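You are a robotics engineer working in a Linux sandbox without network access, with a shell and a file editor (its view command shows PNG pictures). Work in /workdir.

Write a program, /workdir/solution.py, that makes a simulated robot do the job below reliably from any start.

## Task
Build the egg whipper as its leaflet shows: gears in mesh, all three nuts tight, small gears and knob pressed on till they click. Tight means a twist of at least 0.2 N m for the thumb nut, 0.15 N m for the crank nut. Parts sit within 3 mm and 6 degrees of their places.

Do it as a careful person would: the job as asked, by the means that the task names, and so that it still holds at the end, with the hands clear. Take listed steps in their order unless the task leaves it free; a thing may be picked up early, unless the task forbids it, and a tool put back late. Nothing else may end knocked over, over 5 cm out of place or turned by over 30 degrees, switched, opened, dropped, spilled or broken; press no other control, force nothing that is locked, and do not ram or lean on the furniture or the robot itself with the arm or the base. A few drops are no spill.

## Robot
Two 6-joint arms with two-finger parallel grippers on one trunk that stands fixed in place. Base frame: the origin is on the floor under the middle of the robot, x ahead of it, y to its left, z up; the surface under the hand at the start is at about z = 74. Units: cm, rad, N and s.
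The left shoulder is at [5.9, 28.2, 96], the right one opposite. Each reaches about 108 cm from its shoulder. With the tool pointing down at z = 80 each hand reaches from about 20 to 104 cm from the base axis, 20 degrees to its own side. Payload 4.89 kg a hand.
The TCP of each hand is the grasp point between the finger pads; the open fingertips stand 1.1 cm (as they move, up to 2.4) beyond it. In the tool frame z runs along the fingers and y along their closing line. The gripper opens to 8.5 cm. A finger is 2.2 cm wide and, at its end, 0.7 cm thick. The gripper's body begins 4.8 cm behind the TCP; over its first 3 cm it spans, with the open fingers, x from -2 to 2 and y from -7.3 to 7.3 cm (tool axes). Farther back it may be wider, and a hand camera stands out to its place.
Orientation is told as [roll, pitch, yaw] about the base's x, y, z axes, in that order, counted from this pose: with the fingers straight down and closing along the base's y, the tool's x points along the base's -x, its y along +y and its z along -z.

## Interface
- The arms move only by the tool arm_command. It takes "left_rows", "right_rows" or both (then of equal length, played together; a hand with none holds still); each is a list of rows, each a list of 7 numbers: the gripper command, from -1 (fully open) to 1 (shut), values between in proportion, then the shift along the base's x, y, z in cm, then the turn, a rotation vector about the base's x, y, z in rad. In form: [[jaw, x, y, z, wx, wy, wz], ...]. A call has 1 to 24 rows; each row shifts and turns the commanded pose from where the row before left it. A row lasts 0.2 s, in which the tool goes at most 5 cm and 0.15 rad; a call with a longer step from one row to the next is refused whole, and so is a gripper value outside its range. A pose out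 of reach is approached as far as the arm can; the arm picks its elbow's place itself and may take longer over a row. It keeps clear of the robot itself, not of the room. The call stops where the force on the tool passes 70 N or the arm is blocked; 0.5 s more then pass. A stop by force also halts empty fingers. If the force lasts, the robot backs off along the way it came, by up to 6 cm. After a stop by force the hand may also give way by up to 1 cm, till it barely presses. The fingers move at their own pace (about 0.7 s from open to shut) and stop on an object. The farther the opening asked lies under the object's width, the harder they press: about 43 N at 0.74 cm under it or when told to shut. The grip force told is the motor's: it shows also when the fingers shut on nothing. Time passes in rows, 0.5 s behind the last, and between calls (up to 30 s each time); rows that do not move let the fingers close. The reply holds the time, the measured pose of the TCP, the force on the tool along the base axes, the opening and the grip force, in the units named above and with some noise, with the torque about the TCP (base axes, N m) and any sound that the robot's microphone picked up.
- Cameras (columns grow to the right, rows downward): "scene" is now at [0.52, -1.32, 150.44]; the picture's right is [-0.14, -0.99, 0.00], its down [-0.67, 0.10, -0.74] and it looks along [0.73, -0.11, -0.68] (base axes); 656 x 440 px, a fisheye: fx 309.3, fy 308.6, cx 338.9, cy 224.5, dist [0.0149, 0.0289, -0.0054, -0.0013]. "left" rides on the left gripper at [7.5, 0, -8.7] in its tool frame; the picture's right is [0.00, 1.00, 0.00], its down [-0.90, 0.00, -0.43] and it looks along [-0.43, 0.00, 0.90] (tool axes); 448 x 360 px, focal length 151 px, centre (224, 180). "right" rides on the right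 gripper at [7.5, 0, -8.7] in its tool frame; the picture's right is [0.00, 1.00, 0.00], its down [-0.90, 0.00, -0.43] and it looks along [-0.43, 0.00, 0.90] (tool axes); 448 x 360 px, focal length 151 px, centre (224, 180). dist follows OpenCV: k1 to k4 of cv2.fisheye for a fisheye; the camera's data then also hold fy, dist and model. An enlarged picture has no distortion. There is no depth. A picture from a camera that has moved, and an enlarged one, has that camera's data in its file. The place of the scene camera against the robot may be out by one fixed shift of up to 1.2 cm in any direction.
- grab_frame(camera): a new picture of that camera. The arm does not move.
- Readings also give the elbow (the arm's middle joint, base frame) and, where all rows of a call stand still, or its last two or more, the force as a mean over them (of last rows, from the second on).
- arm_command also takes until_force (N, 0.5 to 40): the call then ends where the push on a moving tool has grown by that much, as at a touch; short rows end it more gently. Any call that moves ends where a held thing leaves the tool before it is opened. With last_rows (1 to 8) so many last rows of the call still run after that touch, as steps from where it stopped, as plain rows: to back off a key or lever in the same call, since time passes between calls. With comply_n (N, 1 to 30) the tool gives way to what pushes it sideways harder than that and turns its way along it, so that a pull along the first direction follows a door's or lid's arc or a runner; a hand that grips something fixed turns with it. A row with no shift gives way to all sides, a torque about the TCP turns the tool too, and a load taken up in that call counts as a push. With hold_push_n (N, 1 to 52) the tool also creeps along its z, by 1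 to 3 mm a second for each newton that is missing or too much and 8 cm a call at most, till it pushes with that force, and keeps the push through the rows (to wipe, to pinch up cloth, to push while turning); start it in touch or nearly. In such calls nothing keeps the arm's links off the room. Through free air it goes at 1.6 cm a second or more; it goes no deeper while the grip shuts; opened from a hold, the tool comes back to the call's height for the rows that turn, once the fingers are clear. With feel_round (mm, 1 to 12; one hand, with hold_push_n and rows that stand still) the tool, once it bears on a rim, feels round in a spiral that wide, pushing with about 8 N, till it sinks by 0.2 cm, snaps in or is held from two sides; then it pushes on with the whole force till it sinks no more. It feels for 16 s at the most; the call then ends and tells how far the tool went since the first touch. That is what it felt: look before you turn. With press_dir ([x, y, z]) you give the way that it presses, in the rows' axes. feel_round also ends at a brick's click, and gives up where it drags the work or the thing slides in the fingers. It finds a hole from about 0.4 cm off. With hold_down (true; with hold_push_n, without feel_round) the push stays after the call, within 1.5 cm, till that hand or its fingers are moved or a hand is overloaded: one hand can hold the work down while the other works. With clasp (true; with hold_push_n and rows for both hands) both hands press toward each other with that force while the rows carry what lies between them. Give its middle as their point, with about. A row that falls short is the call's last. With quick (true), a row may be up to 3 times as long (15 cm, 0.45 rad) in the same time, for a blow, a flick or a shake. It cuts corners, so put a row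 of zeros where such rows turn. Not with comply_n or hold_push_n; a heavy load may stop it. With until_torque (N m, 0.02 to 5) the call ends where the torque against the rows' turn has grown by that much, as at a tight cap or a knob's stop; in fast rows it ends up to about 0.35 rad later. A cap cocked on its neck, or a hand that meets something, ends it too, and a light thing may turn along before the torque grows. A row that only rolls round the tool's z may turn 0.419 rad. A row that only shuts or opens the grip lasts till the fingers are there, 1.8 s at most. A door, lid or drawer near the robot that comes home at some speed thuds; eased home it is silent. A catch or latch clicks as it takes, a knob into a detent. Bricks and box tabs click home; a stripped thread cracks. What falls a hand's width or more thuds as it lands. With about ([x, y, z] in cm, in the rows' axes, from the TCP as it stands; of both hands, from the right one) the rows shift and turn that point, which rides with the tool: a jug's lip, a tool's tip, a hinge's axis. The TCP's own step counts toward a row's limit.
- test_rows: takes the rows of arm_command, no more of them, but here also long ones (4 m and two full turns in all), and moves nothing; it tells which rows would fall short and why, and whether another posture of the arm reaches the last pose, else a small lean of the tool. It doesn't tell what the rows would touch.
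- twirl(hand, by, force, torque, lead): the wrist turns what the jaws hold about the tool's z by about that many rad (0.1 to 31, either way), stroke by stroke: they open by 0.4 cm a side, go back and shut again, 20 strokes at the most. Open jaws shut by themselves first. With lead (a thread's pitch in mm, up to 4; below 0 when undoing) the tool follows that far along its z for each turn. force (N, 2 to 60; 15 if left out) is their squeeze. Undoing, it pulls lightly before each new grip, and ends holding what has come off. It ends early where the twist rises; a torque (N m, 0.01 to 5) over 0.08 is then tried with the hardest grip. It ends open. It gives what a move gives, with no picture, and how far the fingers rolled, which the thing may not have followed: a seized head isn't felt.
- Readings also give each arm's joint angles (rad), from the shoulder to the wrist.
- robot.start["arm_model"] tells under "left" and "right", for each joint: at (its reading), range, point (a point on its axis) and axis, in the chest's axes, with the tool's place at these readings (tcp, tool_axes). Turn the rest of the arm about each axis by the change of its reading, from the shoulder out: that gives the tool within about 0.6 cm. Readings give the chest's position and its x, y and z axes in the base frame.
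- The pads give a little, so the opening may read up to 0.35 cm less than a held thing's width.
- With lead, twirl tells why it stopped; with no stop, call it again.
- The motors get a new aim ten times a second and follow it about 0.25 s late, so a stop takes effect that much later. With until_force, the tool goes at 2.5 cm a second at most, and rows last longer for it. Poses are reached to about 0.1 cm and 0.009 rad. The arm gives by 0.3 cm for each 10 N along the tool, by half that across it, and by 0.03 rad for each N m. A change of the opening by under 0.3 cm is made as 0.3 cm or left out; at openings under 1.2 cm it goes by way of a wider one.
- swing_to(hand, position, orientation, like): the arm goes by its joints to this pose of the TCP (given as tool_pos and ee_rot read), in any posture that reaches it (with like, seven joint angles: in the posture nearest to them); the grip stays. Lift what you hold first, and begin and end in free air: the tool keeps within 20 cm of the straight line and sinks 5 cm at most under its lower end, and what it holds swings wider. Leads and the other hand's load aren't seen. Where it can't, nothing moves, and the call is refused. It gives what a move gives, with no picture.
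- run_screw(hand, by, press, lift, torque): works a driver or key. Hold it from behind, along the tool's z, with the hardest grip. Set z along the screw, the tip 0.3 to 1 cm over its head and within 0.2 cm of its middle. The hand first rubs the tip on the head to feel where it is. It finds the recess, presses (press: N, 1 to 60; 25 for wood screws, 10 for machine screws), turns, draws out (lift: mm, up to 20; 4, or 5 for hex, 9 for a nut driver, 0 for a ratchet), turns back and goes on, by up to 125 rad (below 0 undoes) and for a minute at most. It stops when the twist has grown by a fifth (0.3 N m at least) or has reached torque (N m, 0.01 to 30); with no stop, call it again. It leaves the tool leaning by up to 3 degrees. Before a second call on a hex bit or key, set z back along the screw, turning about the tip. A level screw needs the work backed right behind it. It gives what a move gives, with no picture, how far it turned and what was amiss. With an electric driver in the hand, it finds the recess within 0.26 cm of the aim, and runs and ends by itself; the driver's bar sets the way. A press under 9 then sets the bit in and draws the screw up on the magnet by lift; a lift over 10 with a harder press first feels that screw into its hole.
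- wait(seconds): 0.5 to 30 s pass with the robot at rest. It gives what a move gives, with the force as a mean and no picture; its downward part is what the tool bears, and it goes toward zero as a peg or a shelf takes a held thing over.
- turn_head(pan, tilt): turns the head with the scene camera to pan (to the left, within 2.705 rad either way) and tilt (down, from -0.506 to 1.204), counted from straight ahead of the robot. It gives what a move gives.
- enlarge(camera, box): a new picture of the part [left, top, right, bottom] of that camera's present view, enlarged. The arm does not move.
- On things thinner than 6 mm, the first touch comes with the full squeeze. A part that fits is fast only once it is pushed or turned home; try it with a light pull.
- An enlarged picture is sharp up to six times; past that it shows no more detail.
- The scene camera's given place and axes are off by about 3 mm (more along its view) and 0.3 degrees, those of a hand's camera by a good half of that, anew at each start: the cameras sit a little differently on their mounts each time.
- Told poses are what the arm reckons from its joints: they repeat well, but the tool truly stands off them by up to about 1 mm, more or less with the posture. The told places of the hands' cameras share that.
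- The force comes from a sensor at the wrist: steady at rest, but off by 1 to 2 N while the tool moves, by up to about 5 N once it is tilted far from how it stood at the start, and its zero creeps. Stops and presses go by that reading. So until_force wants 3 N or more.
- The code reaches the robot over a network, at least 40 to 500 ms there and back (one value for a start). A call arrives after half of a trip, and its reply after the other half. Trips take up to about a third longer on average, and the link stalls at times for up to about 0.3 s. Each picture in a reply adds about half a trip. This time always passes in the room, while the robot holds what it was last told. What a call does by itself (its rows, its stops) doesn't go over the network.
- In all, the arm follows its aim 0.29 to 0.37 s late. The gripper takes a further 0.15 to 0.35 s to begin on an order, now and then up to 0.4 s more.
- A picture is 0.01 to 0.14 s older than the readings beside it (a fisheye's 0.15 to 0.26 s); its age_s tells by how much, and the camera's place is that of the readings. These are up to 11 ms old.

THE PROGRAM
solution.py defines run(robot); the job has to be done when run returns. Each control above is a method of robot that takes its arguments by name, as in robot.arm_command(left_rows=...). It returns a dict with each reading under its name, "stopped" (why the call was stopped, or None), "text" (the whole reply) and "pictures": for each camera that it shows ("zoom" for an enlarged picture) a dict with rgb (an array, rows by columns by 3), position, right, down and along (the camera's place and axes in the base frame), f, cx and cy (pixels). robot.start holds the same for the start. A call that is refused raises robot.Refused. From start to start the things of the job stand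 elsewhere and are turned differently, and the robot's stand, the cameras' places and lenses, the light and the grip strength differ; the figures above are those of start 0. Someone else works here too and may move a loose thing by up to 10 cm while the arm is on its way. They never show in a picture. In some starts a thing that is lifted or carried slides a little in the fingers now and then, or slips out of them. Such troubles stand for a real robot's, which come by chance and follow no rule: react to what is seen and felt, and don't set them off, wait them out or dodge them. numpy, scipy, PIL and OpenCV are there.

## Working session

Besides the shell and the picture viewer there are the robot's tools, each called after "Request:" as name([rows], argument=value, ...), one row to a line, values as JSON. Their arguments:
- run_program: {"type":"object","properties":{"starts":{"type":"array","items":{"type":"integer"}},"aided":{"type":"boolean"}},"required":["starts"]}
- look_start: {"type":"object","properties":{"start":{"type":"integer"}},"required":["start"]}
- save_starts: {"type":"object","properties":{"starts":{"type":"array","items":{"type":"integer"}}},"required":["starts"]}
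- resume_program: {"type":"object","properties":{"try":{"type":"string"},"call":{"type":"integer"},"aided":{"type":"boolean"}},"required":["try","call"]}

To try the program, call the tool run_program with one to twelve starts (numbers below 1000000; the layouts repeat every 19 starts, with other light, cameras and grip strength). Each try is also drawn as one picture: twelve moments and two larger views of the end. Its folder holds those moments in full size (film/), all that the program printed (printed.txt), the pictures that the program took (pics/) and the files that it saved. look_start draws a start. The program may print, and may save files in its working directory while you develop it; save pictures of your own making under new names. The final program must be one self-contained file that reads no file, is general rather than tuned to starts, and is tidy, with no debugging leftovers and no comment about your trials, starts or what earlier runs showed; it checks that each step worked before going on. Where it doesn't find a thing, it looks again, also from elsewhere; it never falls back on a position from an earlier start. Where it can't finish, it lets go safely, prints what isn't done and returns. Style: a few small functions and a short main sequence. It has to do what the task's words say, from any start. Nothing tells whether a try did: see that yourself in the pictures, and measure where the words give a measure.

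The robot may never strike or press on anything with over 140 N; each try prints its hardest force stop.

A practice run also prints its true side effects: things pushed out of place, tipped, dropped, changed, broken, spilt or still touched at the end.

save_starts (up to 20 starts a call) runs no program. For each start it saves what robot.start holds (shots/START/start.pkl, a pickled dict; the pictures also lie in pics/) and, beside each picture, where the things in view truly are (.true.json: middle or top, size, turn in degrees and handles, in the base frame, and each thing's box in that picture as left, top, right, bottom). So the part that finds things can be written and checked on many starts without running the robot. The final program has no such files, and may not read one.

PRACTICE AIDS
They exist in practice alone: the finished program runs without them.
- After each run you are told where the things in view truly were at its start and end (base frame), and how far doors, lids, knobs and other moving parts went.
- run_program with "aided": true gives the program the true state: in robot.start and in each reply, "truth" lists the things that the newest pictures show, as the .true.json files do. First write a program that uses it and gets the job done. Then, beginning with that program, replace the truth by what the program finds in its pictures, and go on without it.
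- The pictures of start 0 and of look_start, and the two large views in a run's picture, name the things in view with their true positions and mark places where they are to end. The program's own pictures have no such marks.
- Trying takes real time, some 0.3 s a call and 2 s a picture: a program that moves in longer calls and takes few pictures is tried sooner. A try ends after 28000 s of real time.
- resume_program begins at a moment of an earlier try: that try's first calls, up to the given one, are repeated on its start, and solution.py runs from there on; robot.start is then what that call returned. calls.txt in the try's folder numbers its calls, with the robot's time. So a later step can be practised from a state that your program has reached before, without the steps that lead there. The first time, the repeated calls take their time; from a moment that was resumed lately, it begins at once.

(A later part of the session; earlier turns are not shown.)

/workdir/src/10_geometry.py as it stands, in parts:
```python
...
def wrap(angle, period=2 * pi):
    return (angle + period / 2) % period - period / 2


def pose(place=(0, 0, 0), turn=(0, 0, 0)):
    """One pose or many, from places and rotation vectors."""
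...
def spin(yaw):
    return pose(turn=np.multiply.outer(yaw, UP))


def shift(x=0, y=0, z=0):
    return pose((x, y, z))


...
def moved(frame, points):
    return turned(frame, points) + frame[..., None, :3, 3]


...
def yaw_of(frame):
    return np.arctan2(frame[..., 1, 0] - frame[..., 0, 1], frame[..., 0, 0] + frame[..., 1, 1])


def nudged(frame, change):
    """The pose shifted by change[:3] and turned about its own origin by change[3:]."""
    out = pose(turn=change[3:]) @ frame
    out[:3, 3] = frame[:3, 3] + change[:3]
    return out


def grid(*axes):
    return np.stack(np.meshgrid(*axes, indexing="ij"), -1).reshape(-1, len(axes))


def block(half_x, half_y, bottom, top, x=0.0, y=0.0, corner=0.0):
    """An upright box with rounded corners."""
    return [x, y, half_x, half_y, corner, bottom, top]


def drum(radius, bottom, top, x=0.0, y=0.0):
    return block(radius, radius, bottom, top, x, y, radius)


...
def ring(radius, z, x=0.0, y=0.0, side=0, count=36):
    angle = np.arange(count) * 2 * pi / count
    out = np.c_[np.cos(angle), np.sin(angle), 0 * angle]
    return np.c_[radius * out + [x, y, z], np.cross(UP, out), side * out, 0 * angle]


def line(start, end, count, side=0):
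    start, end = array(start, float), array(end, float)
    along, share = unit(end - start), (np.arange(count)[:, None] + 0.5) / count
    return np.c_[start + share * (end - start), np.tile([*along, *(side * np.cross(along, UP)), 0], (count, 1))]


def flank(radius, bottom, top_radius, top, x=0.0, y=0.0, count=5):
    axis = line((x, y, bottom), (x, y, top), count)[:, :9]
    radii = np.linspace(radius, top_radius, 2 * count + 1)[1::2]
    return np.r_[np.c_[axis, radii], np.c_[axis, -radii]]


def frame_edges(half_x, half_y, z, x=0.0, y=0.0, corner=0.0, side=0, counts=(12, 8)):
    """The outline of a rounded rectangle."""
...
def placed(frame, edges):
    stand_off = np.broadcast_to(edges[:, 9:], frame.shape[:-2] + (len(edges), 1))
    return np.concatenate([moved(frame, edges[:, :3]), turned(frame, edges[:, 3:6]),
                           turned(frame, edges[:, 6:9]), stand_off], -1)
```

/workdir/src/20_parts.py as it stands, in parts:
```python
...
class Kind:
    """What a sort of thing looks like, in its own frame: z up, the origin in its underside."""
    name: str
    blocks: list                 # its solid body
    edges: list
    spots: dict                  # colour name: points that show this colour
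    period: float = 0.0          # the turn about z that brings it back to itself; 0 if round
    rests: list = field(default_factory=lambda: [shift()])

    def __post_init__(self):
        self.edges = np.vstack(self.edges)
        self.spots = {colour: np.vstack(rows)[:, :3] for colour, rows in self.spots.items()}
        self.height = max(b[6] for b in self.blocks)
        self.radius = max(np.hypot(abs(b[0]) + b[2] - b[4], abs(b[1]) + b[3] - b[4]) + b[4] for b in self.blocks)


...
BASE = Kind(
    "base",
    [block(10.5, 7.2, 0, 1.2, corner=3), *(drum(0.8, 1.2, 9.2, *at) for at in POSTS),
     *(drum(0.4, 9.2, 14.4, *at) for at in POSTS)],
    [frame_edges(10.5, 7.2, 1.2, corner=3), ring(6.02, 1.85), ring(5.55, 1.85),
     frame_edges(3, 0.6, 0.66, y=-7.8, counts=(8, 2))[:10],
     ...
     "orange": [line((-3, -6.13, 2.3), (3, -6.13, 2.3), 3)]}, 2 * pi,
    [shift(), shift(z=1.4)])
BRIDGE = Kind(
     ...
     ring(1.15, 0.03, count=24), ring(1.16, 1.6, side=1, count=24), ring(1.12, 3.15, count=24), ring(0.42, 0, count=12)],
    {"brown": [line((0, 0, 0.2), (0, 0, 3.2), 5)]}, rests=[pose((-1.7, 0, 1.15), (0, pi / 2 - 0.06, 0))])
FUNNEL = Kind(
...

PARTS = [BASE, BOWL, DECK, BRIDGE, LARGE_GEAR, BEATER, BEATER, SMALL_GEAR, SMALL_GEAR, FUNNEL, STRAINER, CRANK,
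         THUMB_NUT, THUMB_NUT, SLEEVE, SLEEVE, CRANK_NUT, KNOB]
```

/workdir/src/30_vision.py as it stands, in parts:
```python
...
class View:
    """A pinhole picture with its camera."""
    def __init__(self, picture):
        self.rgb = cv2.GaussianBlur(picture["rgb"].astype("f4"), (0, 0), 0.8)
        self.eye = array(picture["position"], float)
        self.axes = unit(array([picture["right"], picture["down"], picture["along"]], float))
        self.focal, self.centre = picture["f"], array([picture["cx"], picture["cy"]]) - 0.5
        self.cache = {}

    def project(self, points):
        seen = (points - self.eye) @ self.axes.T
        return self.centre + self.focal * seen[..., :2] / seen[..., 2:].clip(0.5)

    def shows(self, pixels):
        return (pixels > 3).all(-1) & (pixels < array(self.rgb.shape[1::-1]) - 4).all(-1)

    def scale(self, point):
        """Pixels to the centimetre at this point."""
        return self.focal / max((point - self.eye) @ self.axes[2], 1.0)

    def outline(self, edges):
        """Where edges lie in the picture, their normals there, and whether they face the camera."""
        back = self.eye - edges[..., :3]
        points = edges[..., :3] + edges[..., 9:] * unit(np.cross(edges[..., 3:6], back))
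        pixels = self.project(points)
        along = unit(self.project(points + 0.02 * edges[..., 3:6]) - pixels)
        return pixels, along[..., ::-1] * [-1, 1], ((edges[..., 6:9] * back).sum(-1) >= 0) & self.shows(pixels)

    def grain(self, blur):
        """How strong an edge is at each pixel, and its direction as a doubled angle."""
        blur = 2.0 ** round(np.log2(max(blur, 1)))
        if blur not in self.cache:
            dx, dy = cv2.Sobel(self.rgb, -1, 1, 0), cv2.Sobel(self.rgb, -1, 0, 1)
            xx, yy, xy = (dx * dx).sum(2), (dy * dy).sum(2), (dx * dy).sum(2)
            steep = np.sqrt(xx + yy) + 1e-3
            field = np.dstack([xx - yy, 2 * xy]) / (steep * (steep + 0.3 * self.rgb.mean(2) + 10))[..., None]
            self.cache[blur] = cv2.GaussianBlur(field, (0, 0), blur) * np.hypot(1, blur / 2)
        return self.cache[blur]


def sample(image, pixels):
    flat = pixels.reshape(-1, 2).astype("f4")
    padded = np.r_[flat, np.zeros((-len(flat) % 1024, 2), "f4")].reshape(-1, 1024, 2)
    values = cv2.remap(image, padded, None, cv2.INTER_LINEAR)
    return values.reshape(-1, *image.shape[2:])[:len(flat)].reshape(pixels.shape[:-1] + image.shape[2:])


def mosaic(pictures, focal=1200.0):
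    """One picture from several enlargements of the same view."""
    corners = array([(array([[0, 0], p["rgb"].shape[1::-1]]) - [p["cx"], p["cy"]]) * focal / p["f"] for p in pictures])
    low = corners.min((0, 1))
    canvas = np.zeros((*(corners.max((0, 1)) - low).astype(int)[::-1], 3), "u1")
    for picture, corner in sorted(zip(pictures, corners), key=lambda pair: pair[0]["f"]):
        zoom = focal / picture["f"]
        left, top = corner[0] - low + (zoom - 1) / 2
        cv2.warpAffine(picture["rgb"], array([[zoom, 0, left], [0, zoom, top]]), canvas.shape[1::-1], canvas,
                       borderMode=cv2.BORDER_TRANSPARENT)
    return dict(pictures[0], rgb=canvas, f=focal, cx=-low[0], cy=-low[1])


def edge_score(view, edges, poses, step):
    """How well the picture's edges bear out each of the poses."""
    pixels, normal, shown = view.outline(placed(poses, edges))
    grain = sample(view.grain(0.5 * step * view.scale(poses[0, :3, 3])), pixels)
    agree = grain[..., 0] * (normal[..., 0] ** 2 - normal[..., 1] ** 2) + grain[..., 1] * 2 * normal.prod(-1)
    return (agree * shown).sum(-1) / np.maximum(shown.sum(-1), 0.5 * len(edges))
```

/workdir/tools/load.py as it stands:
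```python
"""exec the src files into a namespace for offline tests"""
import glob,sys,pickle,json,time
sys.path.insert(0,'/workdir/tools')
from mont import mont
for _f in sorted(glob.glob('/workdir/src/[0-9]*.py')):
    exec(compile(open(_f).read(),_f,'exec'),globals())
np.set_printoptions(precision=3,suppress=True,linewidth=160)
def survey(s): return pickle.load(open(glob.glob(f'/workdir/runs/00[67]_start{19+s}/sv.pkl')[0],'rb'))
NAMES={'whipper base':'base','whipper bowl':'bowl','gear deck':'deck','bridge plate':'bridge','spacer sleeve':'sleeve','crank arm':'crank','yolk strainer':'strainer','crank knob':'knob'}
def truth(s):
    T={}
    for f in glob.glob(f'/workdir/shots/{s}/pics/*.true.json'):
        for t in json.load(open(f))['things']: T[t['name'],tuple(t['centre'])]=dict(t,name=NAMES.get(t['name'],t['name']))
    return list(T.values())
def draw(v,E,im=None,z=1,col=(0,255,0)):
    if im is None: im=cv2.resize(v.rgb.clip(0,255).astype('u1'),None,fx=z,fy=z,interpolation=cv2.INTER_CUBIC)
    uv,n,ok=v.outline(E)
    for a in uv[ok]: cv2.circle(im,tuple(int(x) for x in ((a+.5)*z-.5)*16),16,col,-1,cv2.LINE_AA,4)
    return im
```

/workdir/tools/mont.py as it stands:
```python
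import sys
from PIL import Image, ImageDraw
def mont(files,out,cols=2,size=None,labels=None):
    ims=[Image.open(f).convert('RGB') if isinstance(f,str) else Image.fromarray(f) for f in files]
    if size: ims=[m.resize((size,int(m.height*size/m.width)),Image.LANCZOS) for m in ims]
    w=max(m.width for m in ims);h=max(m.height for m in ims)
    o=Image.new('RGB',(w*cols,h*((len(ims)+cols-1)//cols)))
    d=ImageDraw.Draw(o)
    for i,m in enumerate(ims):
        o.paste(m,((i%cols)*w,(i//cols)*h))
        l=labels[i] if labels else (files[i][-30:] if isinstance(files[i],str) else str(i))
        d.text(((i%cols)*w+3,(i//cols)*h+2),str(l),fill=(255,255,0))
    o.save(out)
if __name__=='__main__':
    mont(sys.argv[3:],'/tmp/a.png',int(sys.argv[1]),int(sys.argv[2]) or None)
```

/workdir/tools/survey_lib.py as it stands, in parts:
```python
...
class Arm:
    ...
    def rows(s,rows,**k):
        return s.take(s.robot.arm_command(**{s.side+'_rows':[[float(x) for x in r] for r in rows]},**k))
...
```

View /tmp/a.png

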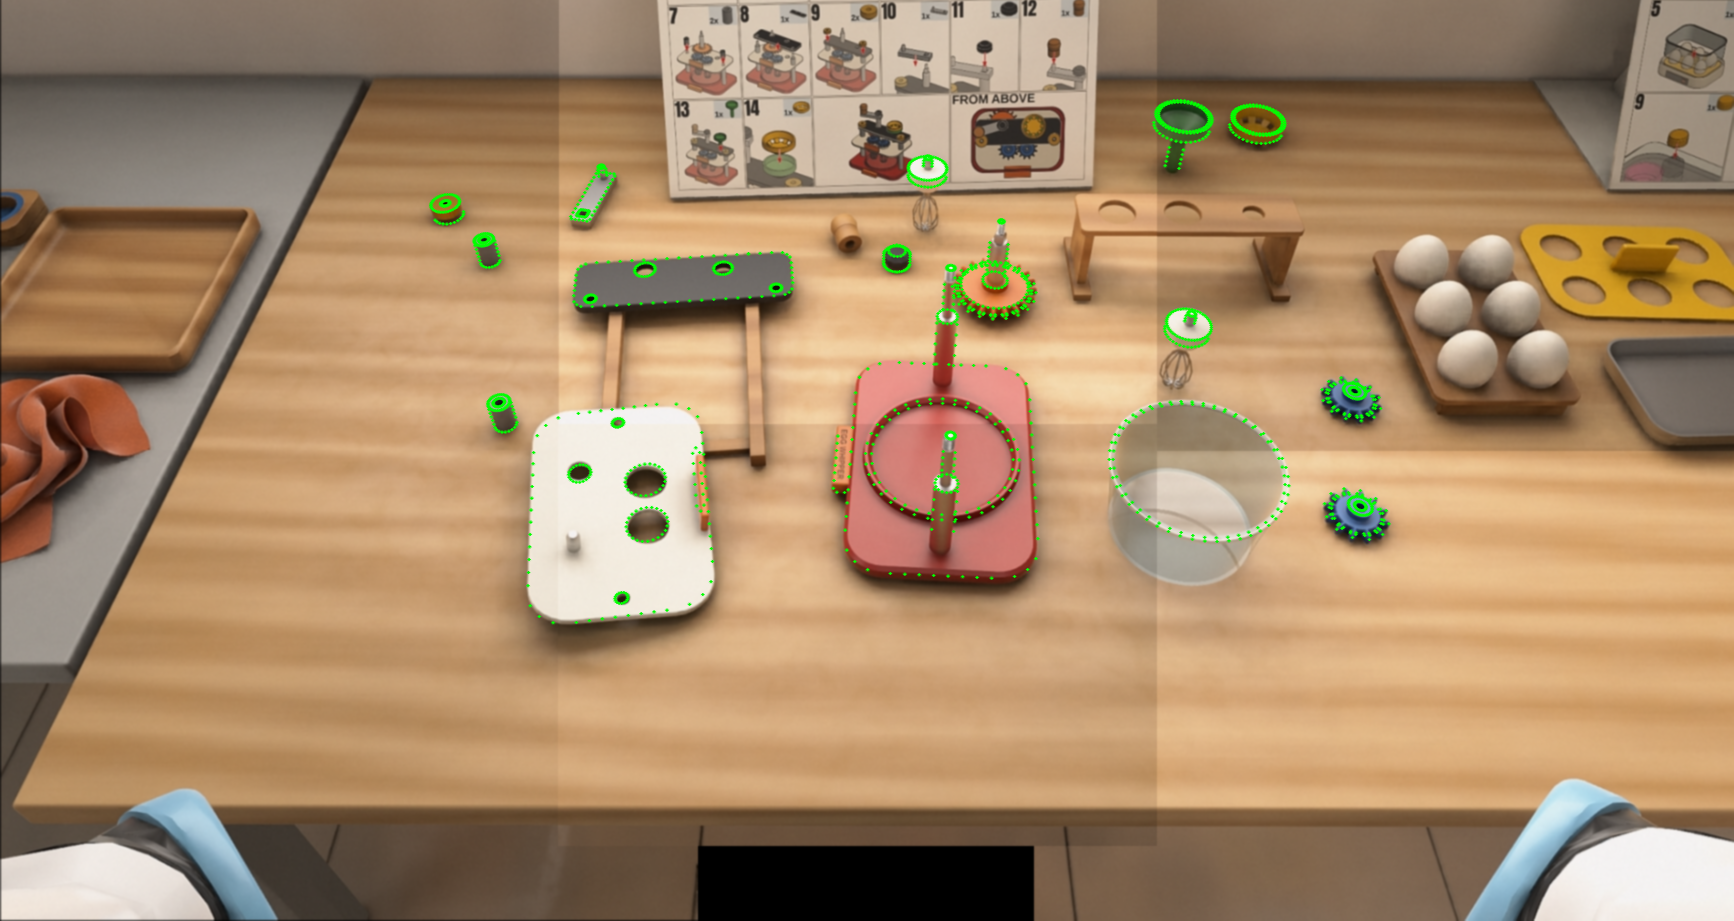

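```bash
cd /workdir && python3 - <<'EOF'
import re
s=open('src/30_vision.py').read()
a=s.index('def mosaic'); b=s.index('def edge_score')
s=s[:a]+'''def mosaic(pictures, focal=1200.0):
    """One evenly exposed picture from overlapping enlargements of the same view."""
    corners = array([(array([[0, 0], p["rgb"].shape[1::-1]]) - [p["cx"], p["cy"]]) * focal / p["f"] for p in pictures])
    low = corners.min((0, 1))
    size = (corners.max((0, 1)) - low).astype(int)
    canvas = np.zeros((size[1], size[0], 3), "f4")
    for picture, corner in zip(pictures, corners):
        zoom = focal / picture["f"]
        left, top = corner[0] - low + (zoom - 1) / 2
        solid = np.dstack([picture["rgb"] + 1.0, np.ones(picture["rgb"].shape[:2])]).astype("f4")
        layer = cv2.warpAffine(solid, array([[zoom, 0, left], [0, zoom, top]]), tuple(size))
        new, old = layer[..., 3] > 0.999, canvas[..., 0] > 0
        gain = np.median(canvas[new & old] / layer[new & old, :3], 0) if (new & old).any() else 1
        canvas[new & ~old] = gain * layer[new & ~old, :3]
    return dict(pictures[0], rgb=canvas, f=focal, cx=-low[0], cy=-low[1])


'''+s[b:]
open('src/30_vision.py','w').write(s)
EOF
cat > tools/t2.py <<'EOF'
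from load import *
from collections import defaultdict
K={k.name:k for k in PARTS}
TS=pickle.load(open('/tmp/truth_scene.pkl','rb'))
def tint(rgb):
    l=np.log(rgb+8); return np.stack([l.mean(-1),l[...,0]-l[...,1],l[...,2]-l[...,1]],-1)
st=defaultdict(list); sh=defaultdict(list)
for s in range(19):
    d=survey(s); v=View(mosaic([d['scene',i] for i in (4,1,0,2,3,5)]))
    G=grid(np.arange(36,95,1.),np.arange(-45,45,1.),[74.]); t=tint(sample(v.rgb,v.project(G))); m=np.median(t,0)
    st['table'].append(m); st['tablesd'].append(1.48*np.median(abs(t-m),0))
    for n,T,sc in TS[s]:
        for c,p in K[n].spots.items(): st[n,c].append(np.median(tint(sample(v.rgb,v.project(moved(T,p)))),0)-m)
    for key in [(a,i) for a in('left','right') for i in (0,1)]:
        v=View(d[key]); px=v.project(G); m=np.median(tint(sample(v.rgb,px[v.shows(px)])),0); sh['table'].append(m)
        for t in truth(s):
            k=K[t['name']]; c=array(t['centre']); y=np.radians(t['yaw'])
            off={'base':(0,-.6),'bridge':(0,1.865),'crank':(2.72,0)}.get(k.name,(0,0))
            T=shift(c[0],c[1],c[2]-k.height/2)@spin(y)@shift(-off[0],-off[1])
            for c,p in k.spots.items():
                px=v.project(moved(T,p))
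                if v.shows(px).all() and px[:,1].max()<300: sh[k.name,c].append(np.median(tint(sample(v.rgb,px)),0)-m)
for nm,S in (('scene',st),('hand',sh)):
  print(nm)
  for k,x in S.items():
    x=array(x); print('%-28s'%str(k),len(x),*(np.round(np.percentile(x[:,i],[5,50,95]),2) for i in range(3)))
EOF
cd tools && time python3 t2.py
```

```text
scene
table                        19 [4.86 5.05 5.24] [0.17 0.22 0.26] [-0.32 -0.29 -0.24]
tablesd                      19 [0.12 0.15 0.19] [0.03 0.04 0.07] [0.05 0.05 0.07]
('base', 'red')              19 [-0.11 -0.05 -0.02] [0.22 0.29 0.33] [0.21 0.23 0.24]
('base', 'orange')           19 [-0.96 -0.1   0.05] [0.09 0.24 0.53] [-0.7  -0.06  0.01]
('bowl', 'glass')            19 [0.15 0.22 0.3 ] [-0.18 -0.17 -0.15] [0.19 0.22 0.23]
('deck', 'white')            19 [0.35 0.43 0.5 ] [-0.23 -0.18 -0.17] [0.21 0.23 0.25]
('deck', 'orange')           19 [-0.43 -0.2   0.05] [0.2  0.34 0.4 ] [-0.39 -0.27 -0.11]
('bridge', 'slate')          19 [-0.56 -0.48 -0.41] [-0.2  -0.19 -0.15] [0.24 0.27 0.28]
('beater', 'white')          38 [0.24 0.39 0.47] [-0.2  -0.17 -0.16] [0.2  0.21 0.24]
('large gear', 'orange')     19 [-0.23 -0.09 -0.02] [0.15 0.29 0.34] [-0.24 -0.14 -0.05]
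('sleeve', 'grey')           38 [-0.23  0.08  0.13] [-0.2  -0.18 -0.12] [0.19 0.25 0.28]
('crank', 'silver')          19 [-0.01  0.24  0.47] [-0.21 -0.2  -0.13] [0.21 0.28 0.29]
('funnel', 'green')          19 [-1.06 -0.82 -0.63] [-0.67 -0.61 -0.49] [-0.28 -0.21 -0.12]
('strainer', 'yellow')       18 [-0.63 -0.34 -0.11] [-0.44  0.07  0.1 ] [-0.8  -0.66 -0.42]
('small gear', 'blue')       38 [-0.77 -0.2  -0.07] [-0.58 -0.42 -0.37] [0.52 0.57 0.67]
('thumb nut', 'yellow')      36 [-0.72 -0.06  0.33] [-0.18  0.03  0.1 ] [-0.75 -0.64 -0.12]
('crank nut', 'black')       3 [-0.85 -0.72 -0.62] [-0.19 -0.18 -0.18] [0.25 0.25 0.26]
hand
table                        76 [4.76 4.97 5.3 ] [0.14 0.22 0.27] [-0.36 -0.3  -0.25]
('base', 'orange')           35 [-0.64 -0.28 -0.06] [0.2  0.32 0.4 ] [-0.49 -0.27 -0.1 ]
('deck', 'white')            15 [0.29 0.43 0.48] [-0.21 -0.18 -0.17] [0.21 0.23 0.27]
('deck', 'orange')           26 [-0.29 -0.16  0.17] [0.05 0.25 0.37] [-0.41 -0.23  0.1 ]
('sleeve', 'grey')           40 [-0.36 -0.07  0.04] [-0.21 -0.18 -0.12] [0.19 0.27 0.3 ]
('thumb nut', 'yellow')      33 [-0.72 -0.5   0.28] [-0.2   0.07  0.13] [-0.8  -0.68  0.03]
('bridge', 'slate')          19 [-0.74 -0.54 -0.45] [-0.21 -0.19 -0.16] [0.26 0.28 0.3 ]
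('crank', 'silver')          18 [-0.03  0.46  0.57] [-0.23 -0.22 -0.18] [0.26 0.31 0.33]
('small gear', 'blue')       35 [-0.44 -0.36 -0.15] [-0.64 -0.58 -0.38] [0.55 0.68 0.72]
('beater', 'white')          26 [0.29 0.45 0.52] [-0.23 -0.19 -0.17] [0.22 0.24 0.28]
('large gear', 'orange')     18 [-0.25 -0.13  0.01] [0.19 0.26 0.38] [-0.34 -0.17 -0.05]
('strainer', 'yellow')       8 [-0.21 -0.04  0.04] [-0.01  0.    0.04] [-0.58 -0.26 -0.21]
('crank nut', 'black')       3 [-0.64 -0.62 -0.52] [-0.19 -0.16 -0.14] [0.22 0.26 0.27]
('funnel', 'green')          13 [-0.77 -0.55 -0.51] [-0.68 -0.63 -0.59] [-0.24 -0.19 -0.14]
('base', 'red')              5 [-0.5  -0.4  -0.34] [0.63 0.63 0.72] [0.13 0.17 0.19]
('bowl', 'glass')            8 [-0.04 -0.01  0.1 ] [-0.15 -0.1  -0.04] [0.11 0.14 0.18]
real	0m5.560s
user	0m6.240s
sys	0m0.558s
```

```bash
cd /workdir && cat > tools/t3.py <<'EOF'
from load import *
d=pickle.load(open('../runs/005_start0/sv.pkl','rb'))
d4=pickle.load(open('../runs/004_start0/sv.pkl','rb'))
ims=[d[k]['rgb'] for k in [('leaf',0),('leaf',1),('rack',0),('lgear',4)]]+[d4['lgear',0]['rgb'],d4['sgear',0]['rgb']]
mont(ims,'/tmp/a.png',3,600)
EOF
cd tools && python3 t3.py; sed -n 1,40p meas4.py | grep -n -i "gear" 
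```

```text
7:vs=CV('sgear',cR); c=[38.408,-26.909,74]
10:vs=CV('lgear',cR); c=[71.5,-10.2,74]
14:v=CV('lgear',cR,[4])[0]; ims.append(side(v,[x[0],x[1],74],(-1.7,1.7),(6,9.4),450,.25))
32:print('gear',bk(v,np.array([381,1052-560])*k,75),'nut',bk(v,np.array([69,938-560])*k,75))
```

View /tmp/a.png

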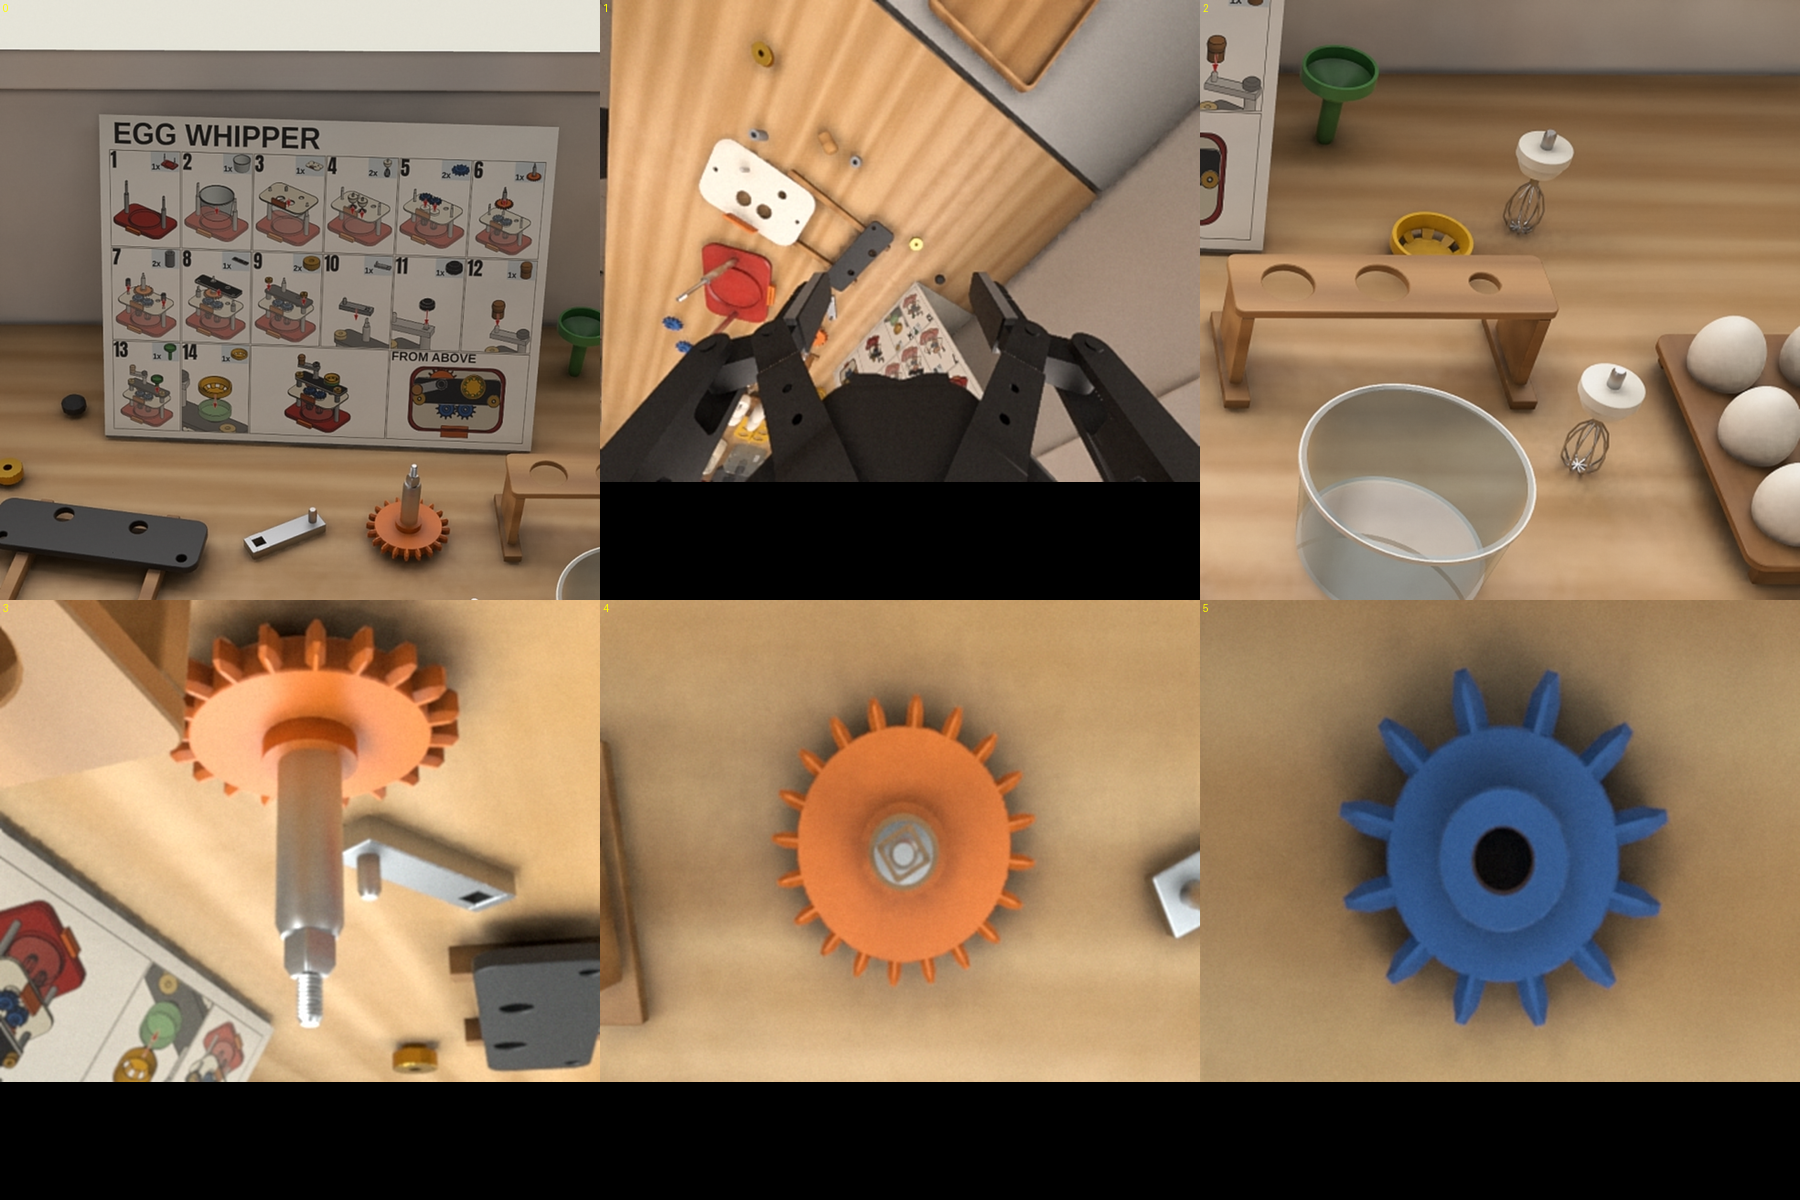

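```bash
cd /workdir && python3 - <<'EOF'
s=open('src/20_parts.py').read()
s=s.replace('''PARTS = [BASE''','''LEAFLET = Kind(
    "leaflet", [block(7.9 - 0.6 * step, 21, 0, 2.2 * step + 1.3, x=7.7 + 0.6 * step) for step in range(12)],
    [line((0, -21, 0.2), (0, 21, 0.2), 16), line((14.5, -21, 26.5), (14.5, 21, 26.5), 16),
     *(line((0, y, 0.2), (14.5, y, 26.5), 12) for y in (-21, 21))],
    {"paper": [*(line((1, y, 2), (14, y, 25.6), 4) for y in (-19.5, 0, 19.5)), line((0.5, -20, 1), (0.5, 20, 1), 6)],
     "wood": [line((-1.2, -20, 0), (-1.2, 20, 0), 8)]}, 2 * pi)
WALL = Kind(
    "wall", [block(10, 120, 0, 70, x=10)], [line((0, -60, 0), (0, 60, 0), 60)],
    {"paper": [line((0, -50, 3), (0, 50, 3), 14)], "wood": [line((-2.5, -50, 0), (-2.5, 50, 0), 14)]}, 2 * pi)
RACK = Kind(
    "rack", [block(10.15, 2.5, 6.3, 7.3), *(block(0.6, 2.2, 0, 6.3, x) for x in (-9.15, 9.15)),
             *(block(0.8, 4.1, 0, 0.9, x) for x in (-9.15, 9.15))],
    [frame_edges(10.15, 2.5, 7.3, counts=(12, 4)), ring(1.68, 7.3, -5.85, count=10), ring(1.68, 7.3, count=10),
     ring(1.02, 7.3, 6.3, count=8), *(frame_edges(0.8, 4.1, 0.6, x, counts=(1, 4)) for x in (-9.15, 9.15))],
    {"wood": [frame_edges(9.5, 2.1, 7.3, counts=(3, 1))]}, 2 * pi)
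EGG = Kind(
    "egg", [drum(2.3, 1.5, 7.0), drum(3.6, 0, 2.6)],
    [flank(1.6, 3.0, 2.2, 4.4, count=3), flank(2.2, 4.4, 1.7, 6.0, count=3), ring(2.0, 5.3, side=-1, count=16)],
    {"paper": [ring(1.4, 5.0, count=8)]})

# Lowest and highest brightness, red over green and blue over green: logarithms, taken against the table.
COLOURS = {
    "red": [(-0.7, 0.2, 0.1), (0.1, 0.8, 0.3)], "orange": [(-0.6, 0.18, -0.55), (0.15, 0.5, -0.03)],
    "yellow": [(-0.9, -0.2, -1.1), (0.4, 0.15, -0.25)], "green": [(-1.2, -0.75, -0.35), (-0.3, -0.42, -0.05)],
    "blue": [(-0.9, -0.7, 0.48), (0.0, -0.33, 0.8)], "brown": [(-0.7, 0.02, -0.22), (-0.1, 0.16, 0.0)],
    "white": [(0.2, -0.25, 0.18), (0.7, -0.14, 0.3)], "silver": [(-0.2, -0.25, 0.2), (0.7, -0.13, 0.34)],
    "grey": [(-0.7, -0.25, 0.19), (0.2, -0.12, 0.32)], "slate": [(-0.85, -0.24, 0.2), (-0.3, -0.13, 0.33)],
    "black": [(-1.7, -0.24, 0.2), (-0.5, -0.13, 0.33)], "glass": [(-0.1, -0.22, 0.1), (0.5, -0.08, 0.28)],
    "paper": [(-0.6, -0.22, 0.15), (0.5, -0.08, 0.3)], "wood": [(-0.8, -0.05, -0.1), (0.3, 0.1, 0.08)]}

FURNITURE = [LEAFLET, WALL, RACK] + [EGG] * 6
PARTS = [BASE''')
open('src/20_parts.py','w').write(s)
s=open('src/30_vision.py').read()
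a=s.index('def edge_score')
s=s[:a]+'''def tint(rgb):
    light = np.log(rgb + 8)
    return np.stack([light.mean(-1), light[..., 0] - light[..., 1], light[..., 2] - light[..., 1]], -1)


def colour_score(view, kind, frame, places):
    """How well the picture's colours bear out the pose when it is shifted by each of the places."""
    total, count = 0, 0
    for colour, spots in kind.spots.items():
        pixels = view.project(moved(frame, spots) + places[..., None, :])
        total, count = total + sample(view.likeness(colour), pixels).sum(-1), count + len(spots)
    return total / count


def edge_score(view, edges, poses, step):
    """How well the picture's edges bear out each of the poses, if these lie about a step apart."""
    pixels, normal, shown = view.outline(placed(poses.astype("f4"), edges.astype("f4")))
    grain = sample(view.grain(0.5 * step * view.scale(poses[0, :3, 3])), pixels)
    agree = grain[..., 0] * (normal[..., 0] ** 2 - normal[..., 1] ** 2) + grain[..., 1] * 2 * normal.prod(-1)
    return (agree * shown).sum(-1) / np.maximum(shown.sum(-1), 0.5 * len(edges))


def thinned(rows, count):
    return rows[np.unique(np.linspace(0, len(rows) - 1, count).astype(int))]


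def climb(rate, frame, spread, size, draws=120, finest=0.06):
    """The best-rated pose near the given one; spread says how far it may be off in each of six ways."""
    dice = np.random.default_rng(0)
    while True:
        step = max(spread[:3].max(), 0.6 * size * spread[3:].max()) / 2
        changes = np.r_[np.zeros((1, 6)), dice.uniform(-1, 1, (draws, 6)) * spread]
        poses = nudged(frame, changes)
        rates = rate(poses, step)
        frame, spread = poses[rates.argmax()], 0.6 * spread
        if step < finest:
            return frame, rates.max()


def candidates(view, kind, centre, reach, count):
    """Where on the table things of this kind seem to lie: (score, pose), the likeliest first."""
    size = min(kind.radius, 25.0)
    step = np.clip(size / 8, 0.4, 2.0)
    places = grid(*(np.arange(c - r, c + r, step) for c, r in zip(centre, reach)), [TABLE])
    places = places[view.shows(view.project(places))]
    seeds = []
    for rest in kind.rests:
        period = kind.period if rest[2, 2] > 0.5 else 2 * pi
        for yaw in np.arange(0, period, 1.5 * step / size) if period else [0.0]:
            frame = spin(yaw) @ rest
            colours = colour_score(view, kind, frame, places)
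            best = np.argsort(-colours)[:kind.shortlist]
            best = best[colours[best] > 0.4]
            if len(best):
                poses = pose(places[best]) @ frame
                rates = colours[best] * (0.15 + edge_score(view, thinned(kind.edges, 40), poses, step))
                seeds += [(rates[i], poses[i]) for i in np.argsort(-rates)[:20 * count]]
    edges = thinned(kind.edges, 100)

    def rate(poses, step):
        return colour_score(view, kind, poses, np.zeros(3)) * (0.15 + edge_score(view, edges, poses, step))

    found, tried = [], []
    for _, seed in sorted(seeds, key=lambda seed: -seed[0]):
        if len(tried) < count and all(norm(seed - other) > 0.5 * min(size, 4) + 0.5 for other in tried):
            tried.append(seed)
            lean = kind.lean
            frame, score = climb(rate, seed, array([step, step, 8 * lean, lean, lean, step / size]), size)
            found.append((score, frame))
    return sorted(found, key=lambda one: -one[0])
'''
s=s.replace('''    def grain(self, blur):''','''    def likeness(self, colour):
        """How like this colour each pixel is, from 0 to 1."""
        if "tint" not in self.cache:
            pixels = self.project(grid(np.arange(34, 100, 1.0), np.arange(-48, 48, 1.0), [TABLE]))
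            tints = tint(sample(self.rgb, pixels[self.shows(pixels)]))
            self.cache["tint"] = tint(self.rgb) - np.median(tints[abs(tints[:, 2] + 0.29) < 0.15], 0).astype("f4")
        if colour not in self.cache:
            low, high = array(COLOURS[colour], "f4")
            off = (self.cache["tint"] - self.cache["tint"].clip(low, high)) / array([0.15, 0.06, 0.06], "f4")
            self.cache[colour] = np.exp(-0.5 * (off * off).sum(2))
        return self.cache[colour]

    def grain(self, blur):''')
s=s.replace('''self.eye = array(picture["position"], float)''','''self.eye = array(picture["position"], "f4")''').replace('''picture["along"]], float))''','''picture["along"]], "f4"))''').replace('''array([picture["cx"], picture["cy"]]) - 0.5''','''array([picture["cx"], picture["cy"]], "f4") - 0.5''').replace('''self.focal, self.centre = picture["f"]''','''self.focal, self.centre = float(picture["f"])''').replace('along[..., ::-1] * [-1, 1]','along[..., ::-1] * array([-1, 1], "f4")')
open('src/30_vision.py','w').write(s)
s=open('src/10_geometry.py').read()
s=s.replace('''    out = pose(turn=change[3:]) @ frame
    out[:3, 3] = frame[:3, 3] + change[:3]
''','''    out = pose(turn=change[..., 3:]) @ frame
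    out[..., :3, 3] = frame[:3, 3] + change[..., :3]
''')
open('src/10_geometry.py','w').write(s)
s=open('src/20_parts.py').read()
s=s.replace('''    rests: list = field(default_factory=lambda: [shift()])
''','''    rests: list = field(default_factory=lambda: [shift()])
    lean: float = 0.0            # how far it may lean where it lies
    shortlist: int = 400         # how many places of the right colour are tried for its edges
''')
s=s.replace('''    [shift(), shift(z=1.4)])''','''    [shift(z=0.7)], lean=0.1)''')
s=s.replace('''counts=(3, 1))]}, 2 * pi)
EGG''','''counts=(3, 1))]}, 2 * pi, shortlist=5000)
EGG''')
s=s.replace('''(0, pi / 2 - 0.06, 0))])''','''(0, pi / 2 - 0.06, 0))],
    shortlist=5000)''')
open('src/20_parts.py','w').write(s)
EOF
cat > tools/t4.py <<'EOF'
from load import *
from multiprocessing import Pool
TS=pickle.load(open('/tmp/truth_scene.pkl','rb'))
kinds=list({k.name:k for k in FURNITURE+PARTS}.values())
def one(s):
    cv2.setNumThreads(1)
    d=survey(s); v=View(mosaic([d['scene',i] for i in (4,1,0,2,3,5)])); out={}; tm={}
    for k in kinds:
        t=time.time(); out[k.name]=candidates(v,k,(74,0),(44,62),12 if k is EGG else 8); tm[k.name]=time.time()-t
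    return out,tm
if __name__=='__main__':
    R=Pool(2).map(one,range(19)); pickle.dump(R,open('/tmp/cands.pkl','wb'))
    print({k:round(v,1) for k,v in R[0][1].items()})
    for k in kinds:
        L=[]
        for s,(out,tm) in enumerate(R):
            tr=[T for n,T,_ in TS[s] if n==k.name]; c=out[k.name]
            if tr:
                ok=lambda F,T: norm((F-T)[:2,3])<1.2 and (k.period<6 or abs(wrap(yaw_of(F)-yaw_of(T)))<.2)
                good=[max([sc for sc,F in c if ok(F,T)],default=0) for T in tr]; bad=max([sc for sc,F in c if all(norm((F-T)[:2,3])>3 for T in tr) or (k.period>6 and not ok(F,tr[0]))],default=0)
                L.append('%d/%d'%(100*min(good),100*bad))
            else: L.append('(%s)'%','.join('%d'%(100*x[0]) for x in c[:2]))
        print('%-10s'%k.name,' '.join(L))
EOF
cd tools && export OMP_NUM_THREADS=1 OPENBLAS_NUM_THREADS=1 && time python3 t4.py
```

```text
{'leaflet': 1.6, 'wall': 0.9, 'rack': 1.6, 'egg': 0.1, 'base': 0.5, 'bowl': 0.2, 'deck': 0.6, 'bridge': 0.8, 'large gear': 0.2, 'beater': 0.2, 'small gear': 0.3, 'funnel': 0.2, 'strainer': 0.2, 'crank': 0.5, 'thumb nut': 0.1, 'sleeve': 0.2, 'crank nut': 0.2, 'knob': 1.1}
leaflet    (76,46) (93,93) (93,74) (91,91) (93,65) (94,57) (75,68) (93,93) (95,95) (91,91) (77,58) (96,95) (99,99) (72,67) (86,53) (71,71) (93,57) (77,73) (94,94)
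wall       (72,69) (76,75) (79,55) (55,52) (61,59) (74,73) (76,73) (71,70) (75,73) (67,65) (78,78) (69,68) (71,70) (77,77) (77,76) (76,74) (78,77) (55,54) (70,70)
rack       (64,58) (67,54) (61,34) (60,43) (36,35) (34,34) (43,39) (63,56) (61,54) (56,51) (62,54) (37,34) (45,35) (61,38) (42,36) (36,34) (64,35) (60,50) (37,37)
egg        (67,61) (57,54) (54,54) (56,55) (53,48) (53,51) (56,53) (68,64) (61,52) (67,62) (66,56) (69,58) (57,53) (56,51) (52,45) (57,52) (55,48) (51,51) (57,51)
base       67/58 82/68 72/53 70/57 69/61 73/57 63/49 63/53 62/56 65/54 65/58 80/68 73/55 40/36 64/57 60/52 64/61 66/54 79/67
bowl       90/33 95/29 87/36 0/28 88/33 93/36 88/34 74/37 97/35 88/21 89/36 94/17 96/34 90/33 96/31 92/28 98/34 87/33 96/27
deck       99/37 99/33 103/30 101/33 102/35 102/34 102/97 102/32 104/35 97/63 105/72 87/29 106/33 97/34 101/35 102/32 100/34 103/35 102/38
bridge     86/40 89/86 90/46 91/46 89/89 0/85 86/47 90/37 87/83 90/46 86/87 90/85 86/44 89/46 88/81 0/85 90/46 0/84 0/37
large gear 45/15 44/16 44/15 43/11 44/15 42/19 41/15 41/16 38/12 45/14 45/15 47/14 43/15 0/15 41/14 41/15 42/16 42/14 44/16
beater     0/54 0/44 0/43 84/56 0/53 80/39 0/44 0/41 0/40 0/43 0/42 0/54 0/38 0/38 0/43 0/44 0/40 0/41 0/40
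small gear 72/0 67/16 66/16 76/11 58/0 72/0 39/0 69/16 63/0 53/16 52/16 59/17 48/16 73/0 74/15 52/15 69/16 53/15 58/0
funnel     82/75 89/79 87/79 83/24 79/81 71/78 73/82 87/75 84/18 88/40 79/25 75/79 85/75 81/75 78/76 76/79 86/76 83/69 72/77
strainer   68/21 92/65 90/21 92/63 19/64 (53,21) 83/65 93/39 90/65 91/16 88/46 93/18 86/20 92/62 0/21 91/43 93/20 90/63 46/16
crank      82/52 0/49 0/43 71/38 0/44 0/43 0/43 0/57 92/44 0/54 0/44 0/55 0/42 80/44 0/43 0/44 74/45 0/44 0/42
thumb nut  88/50 97/53 84/45 93/52 87/50 0/53 0/50 90/51 87/51 98/52 81/51 90/55 93/52 0/51 82/52 90/51 86/53 80/48 93/53
sleeve     0/40 0/44 0/30 0/45 0/45 0/35 0/35 0/40 0/38 0/40 0/33 0/42 0/37 0/33 0/41 0/39 0/35 0/40 0/40
crank nut  (84,54) (92,48) 91/48 98/51 (92,52) 88/49 (89,45) (94,51) (92,48) (88,50) (93,48) (53,47) (91,49) (91,45) (85,47) (93,47) (92,47) (47,45) (95,51)
knob       (50,47) (51,46) (50,46) (47,46) (37,37) (49,48) (50,47) (44,38) (50,45) (48,48) (53,39) (49,47) (47,47) (49,49) (47,46) (47,47) (51,44) (48,48) (51,48)
real	1m32.500s
user	2m53.322s
sys	0m2.190s
```

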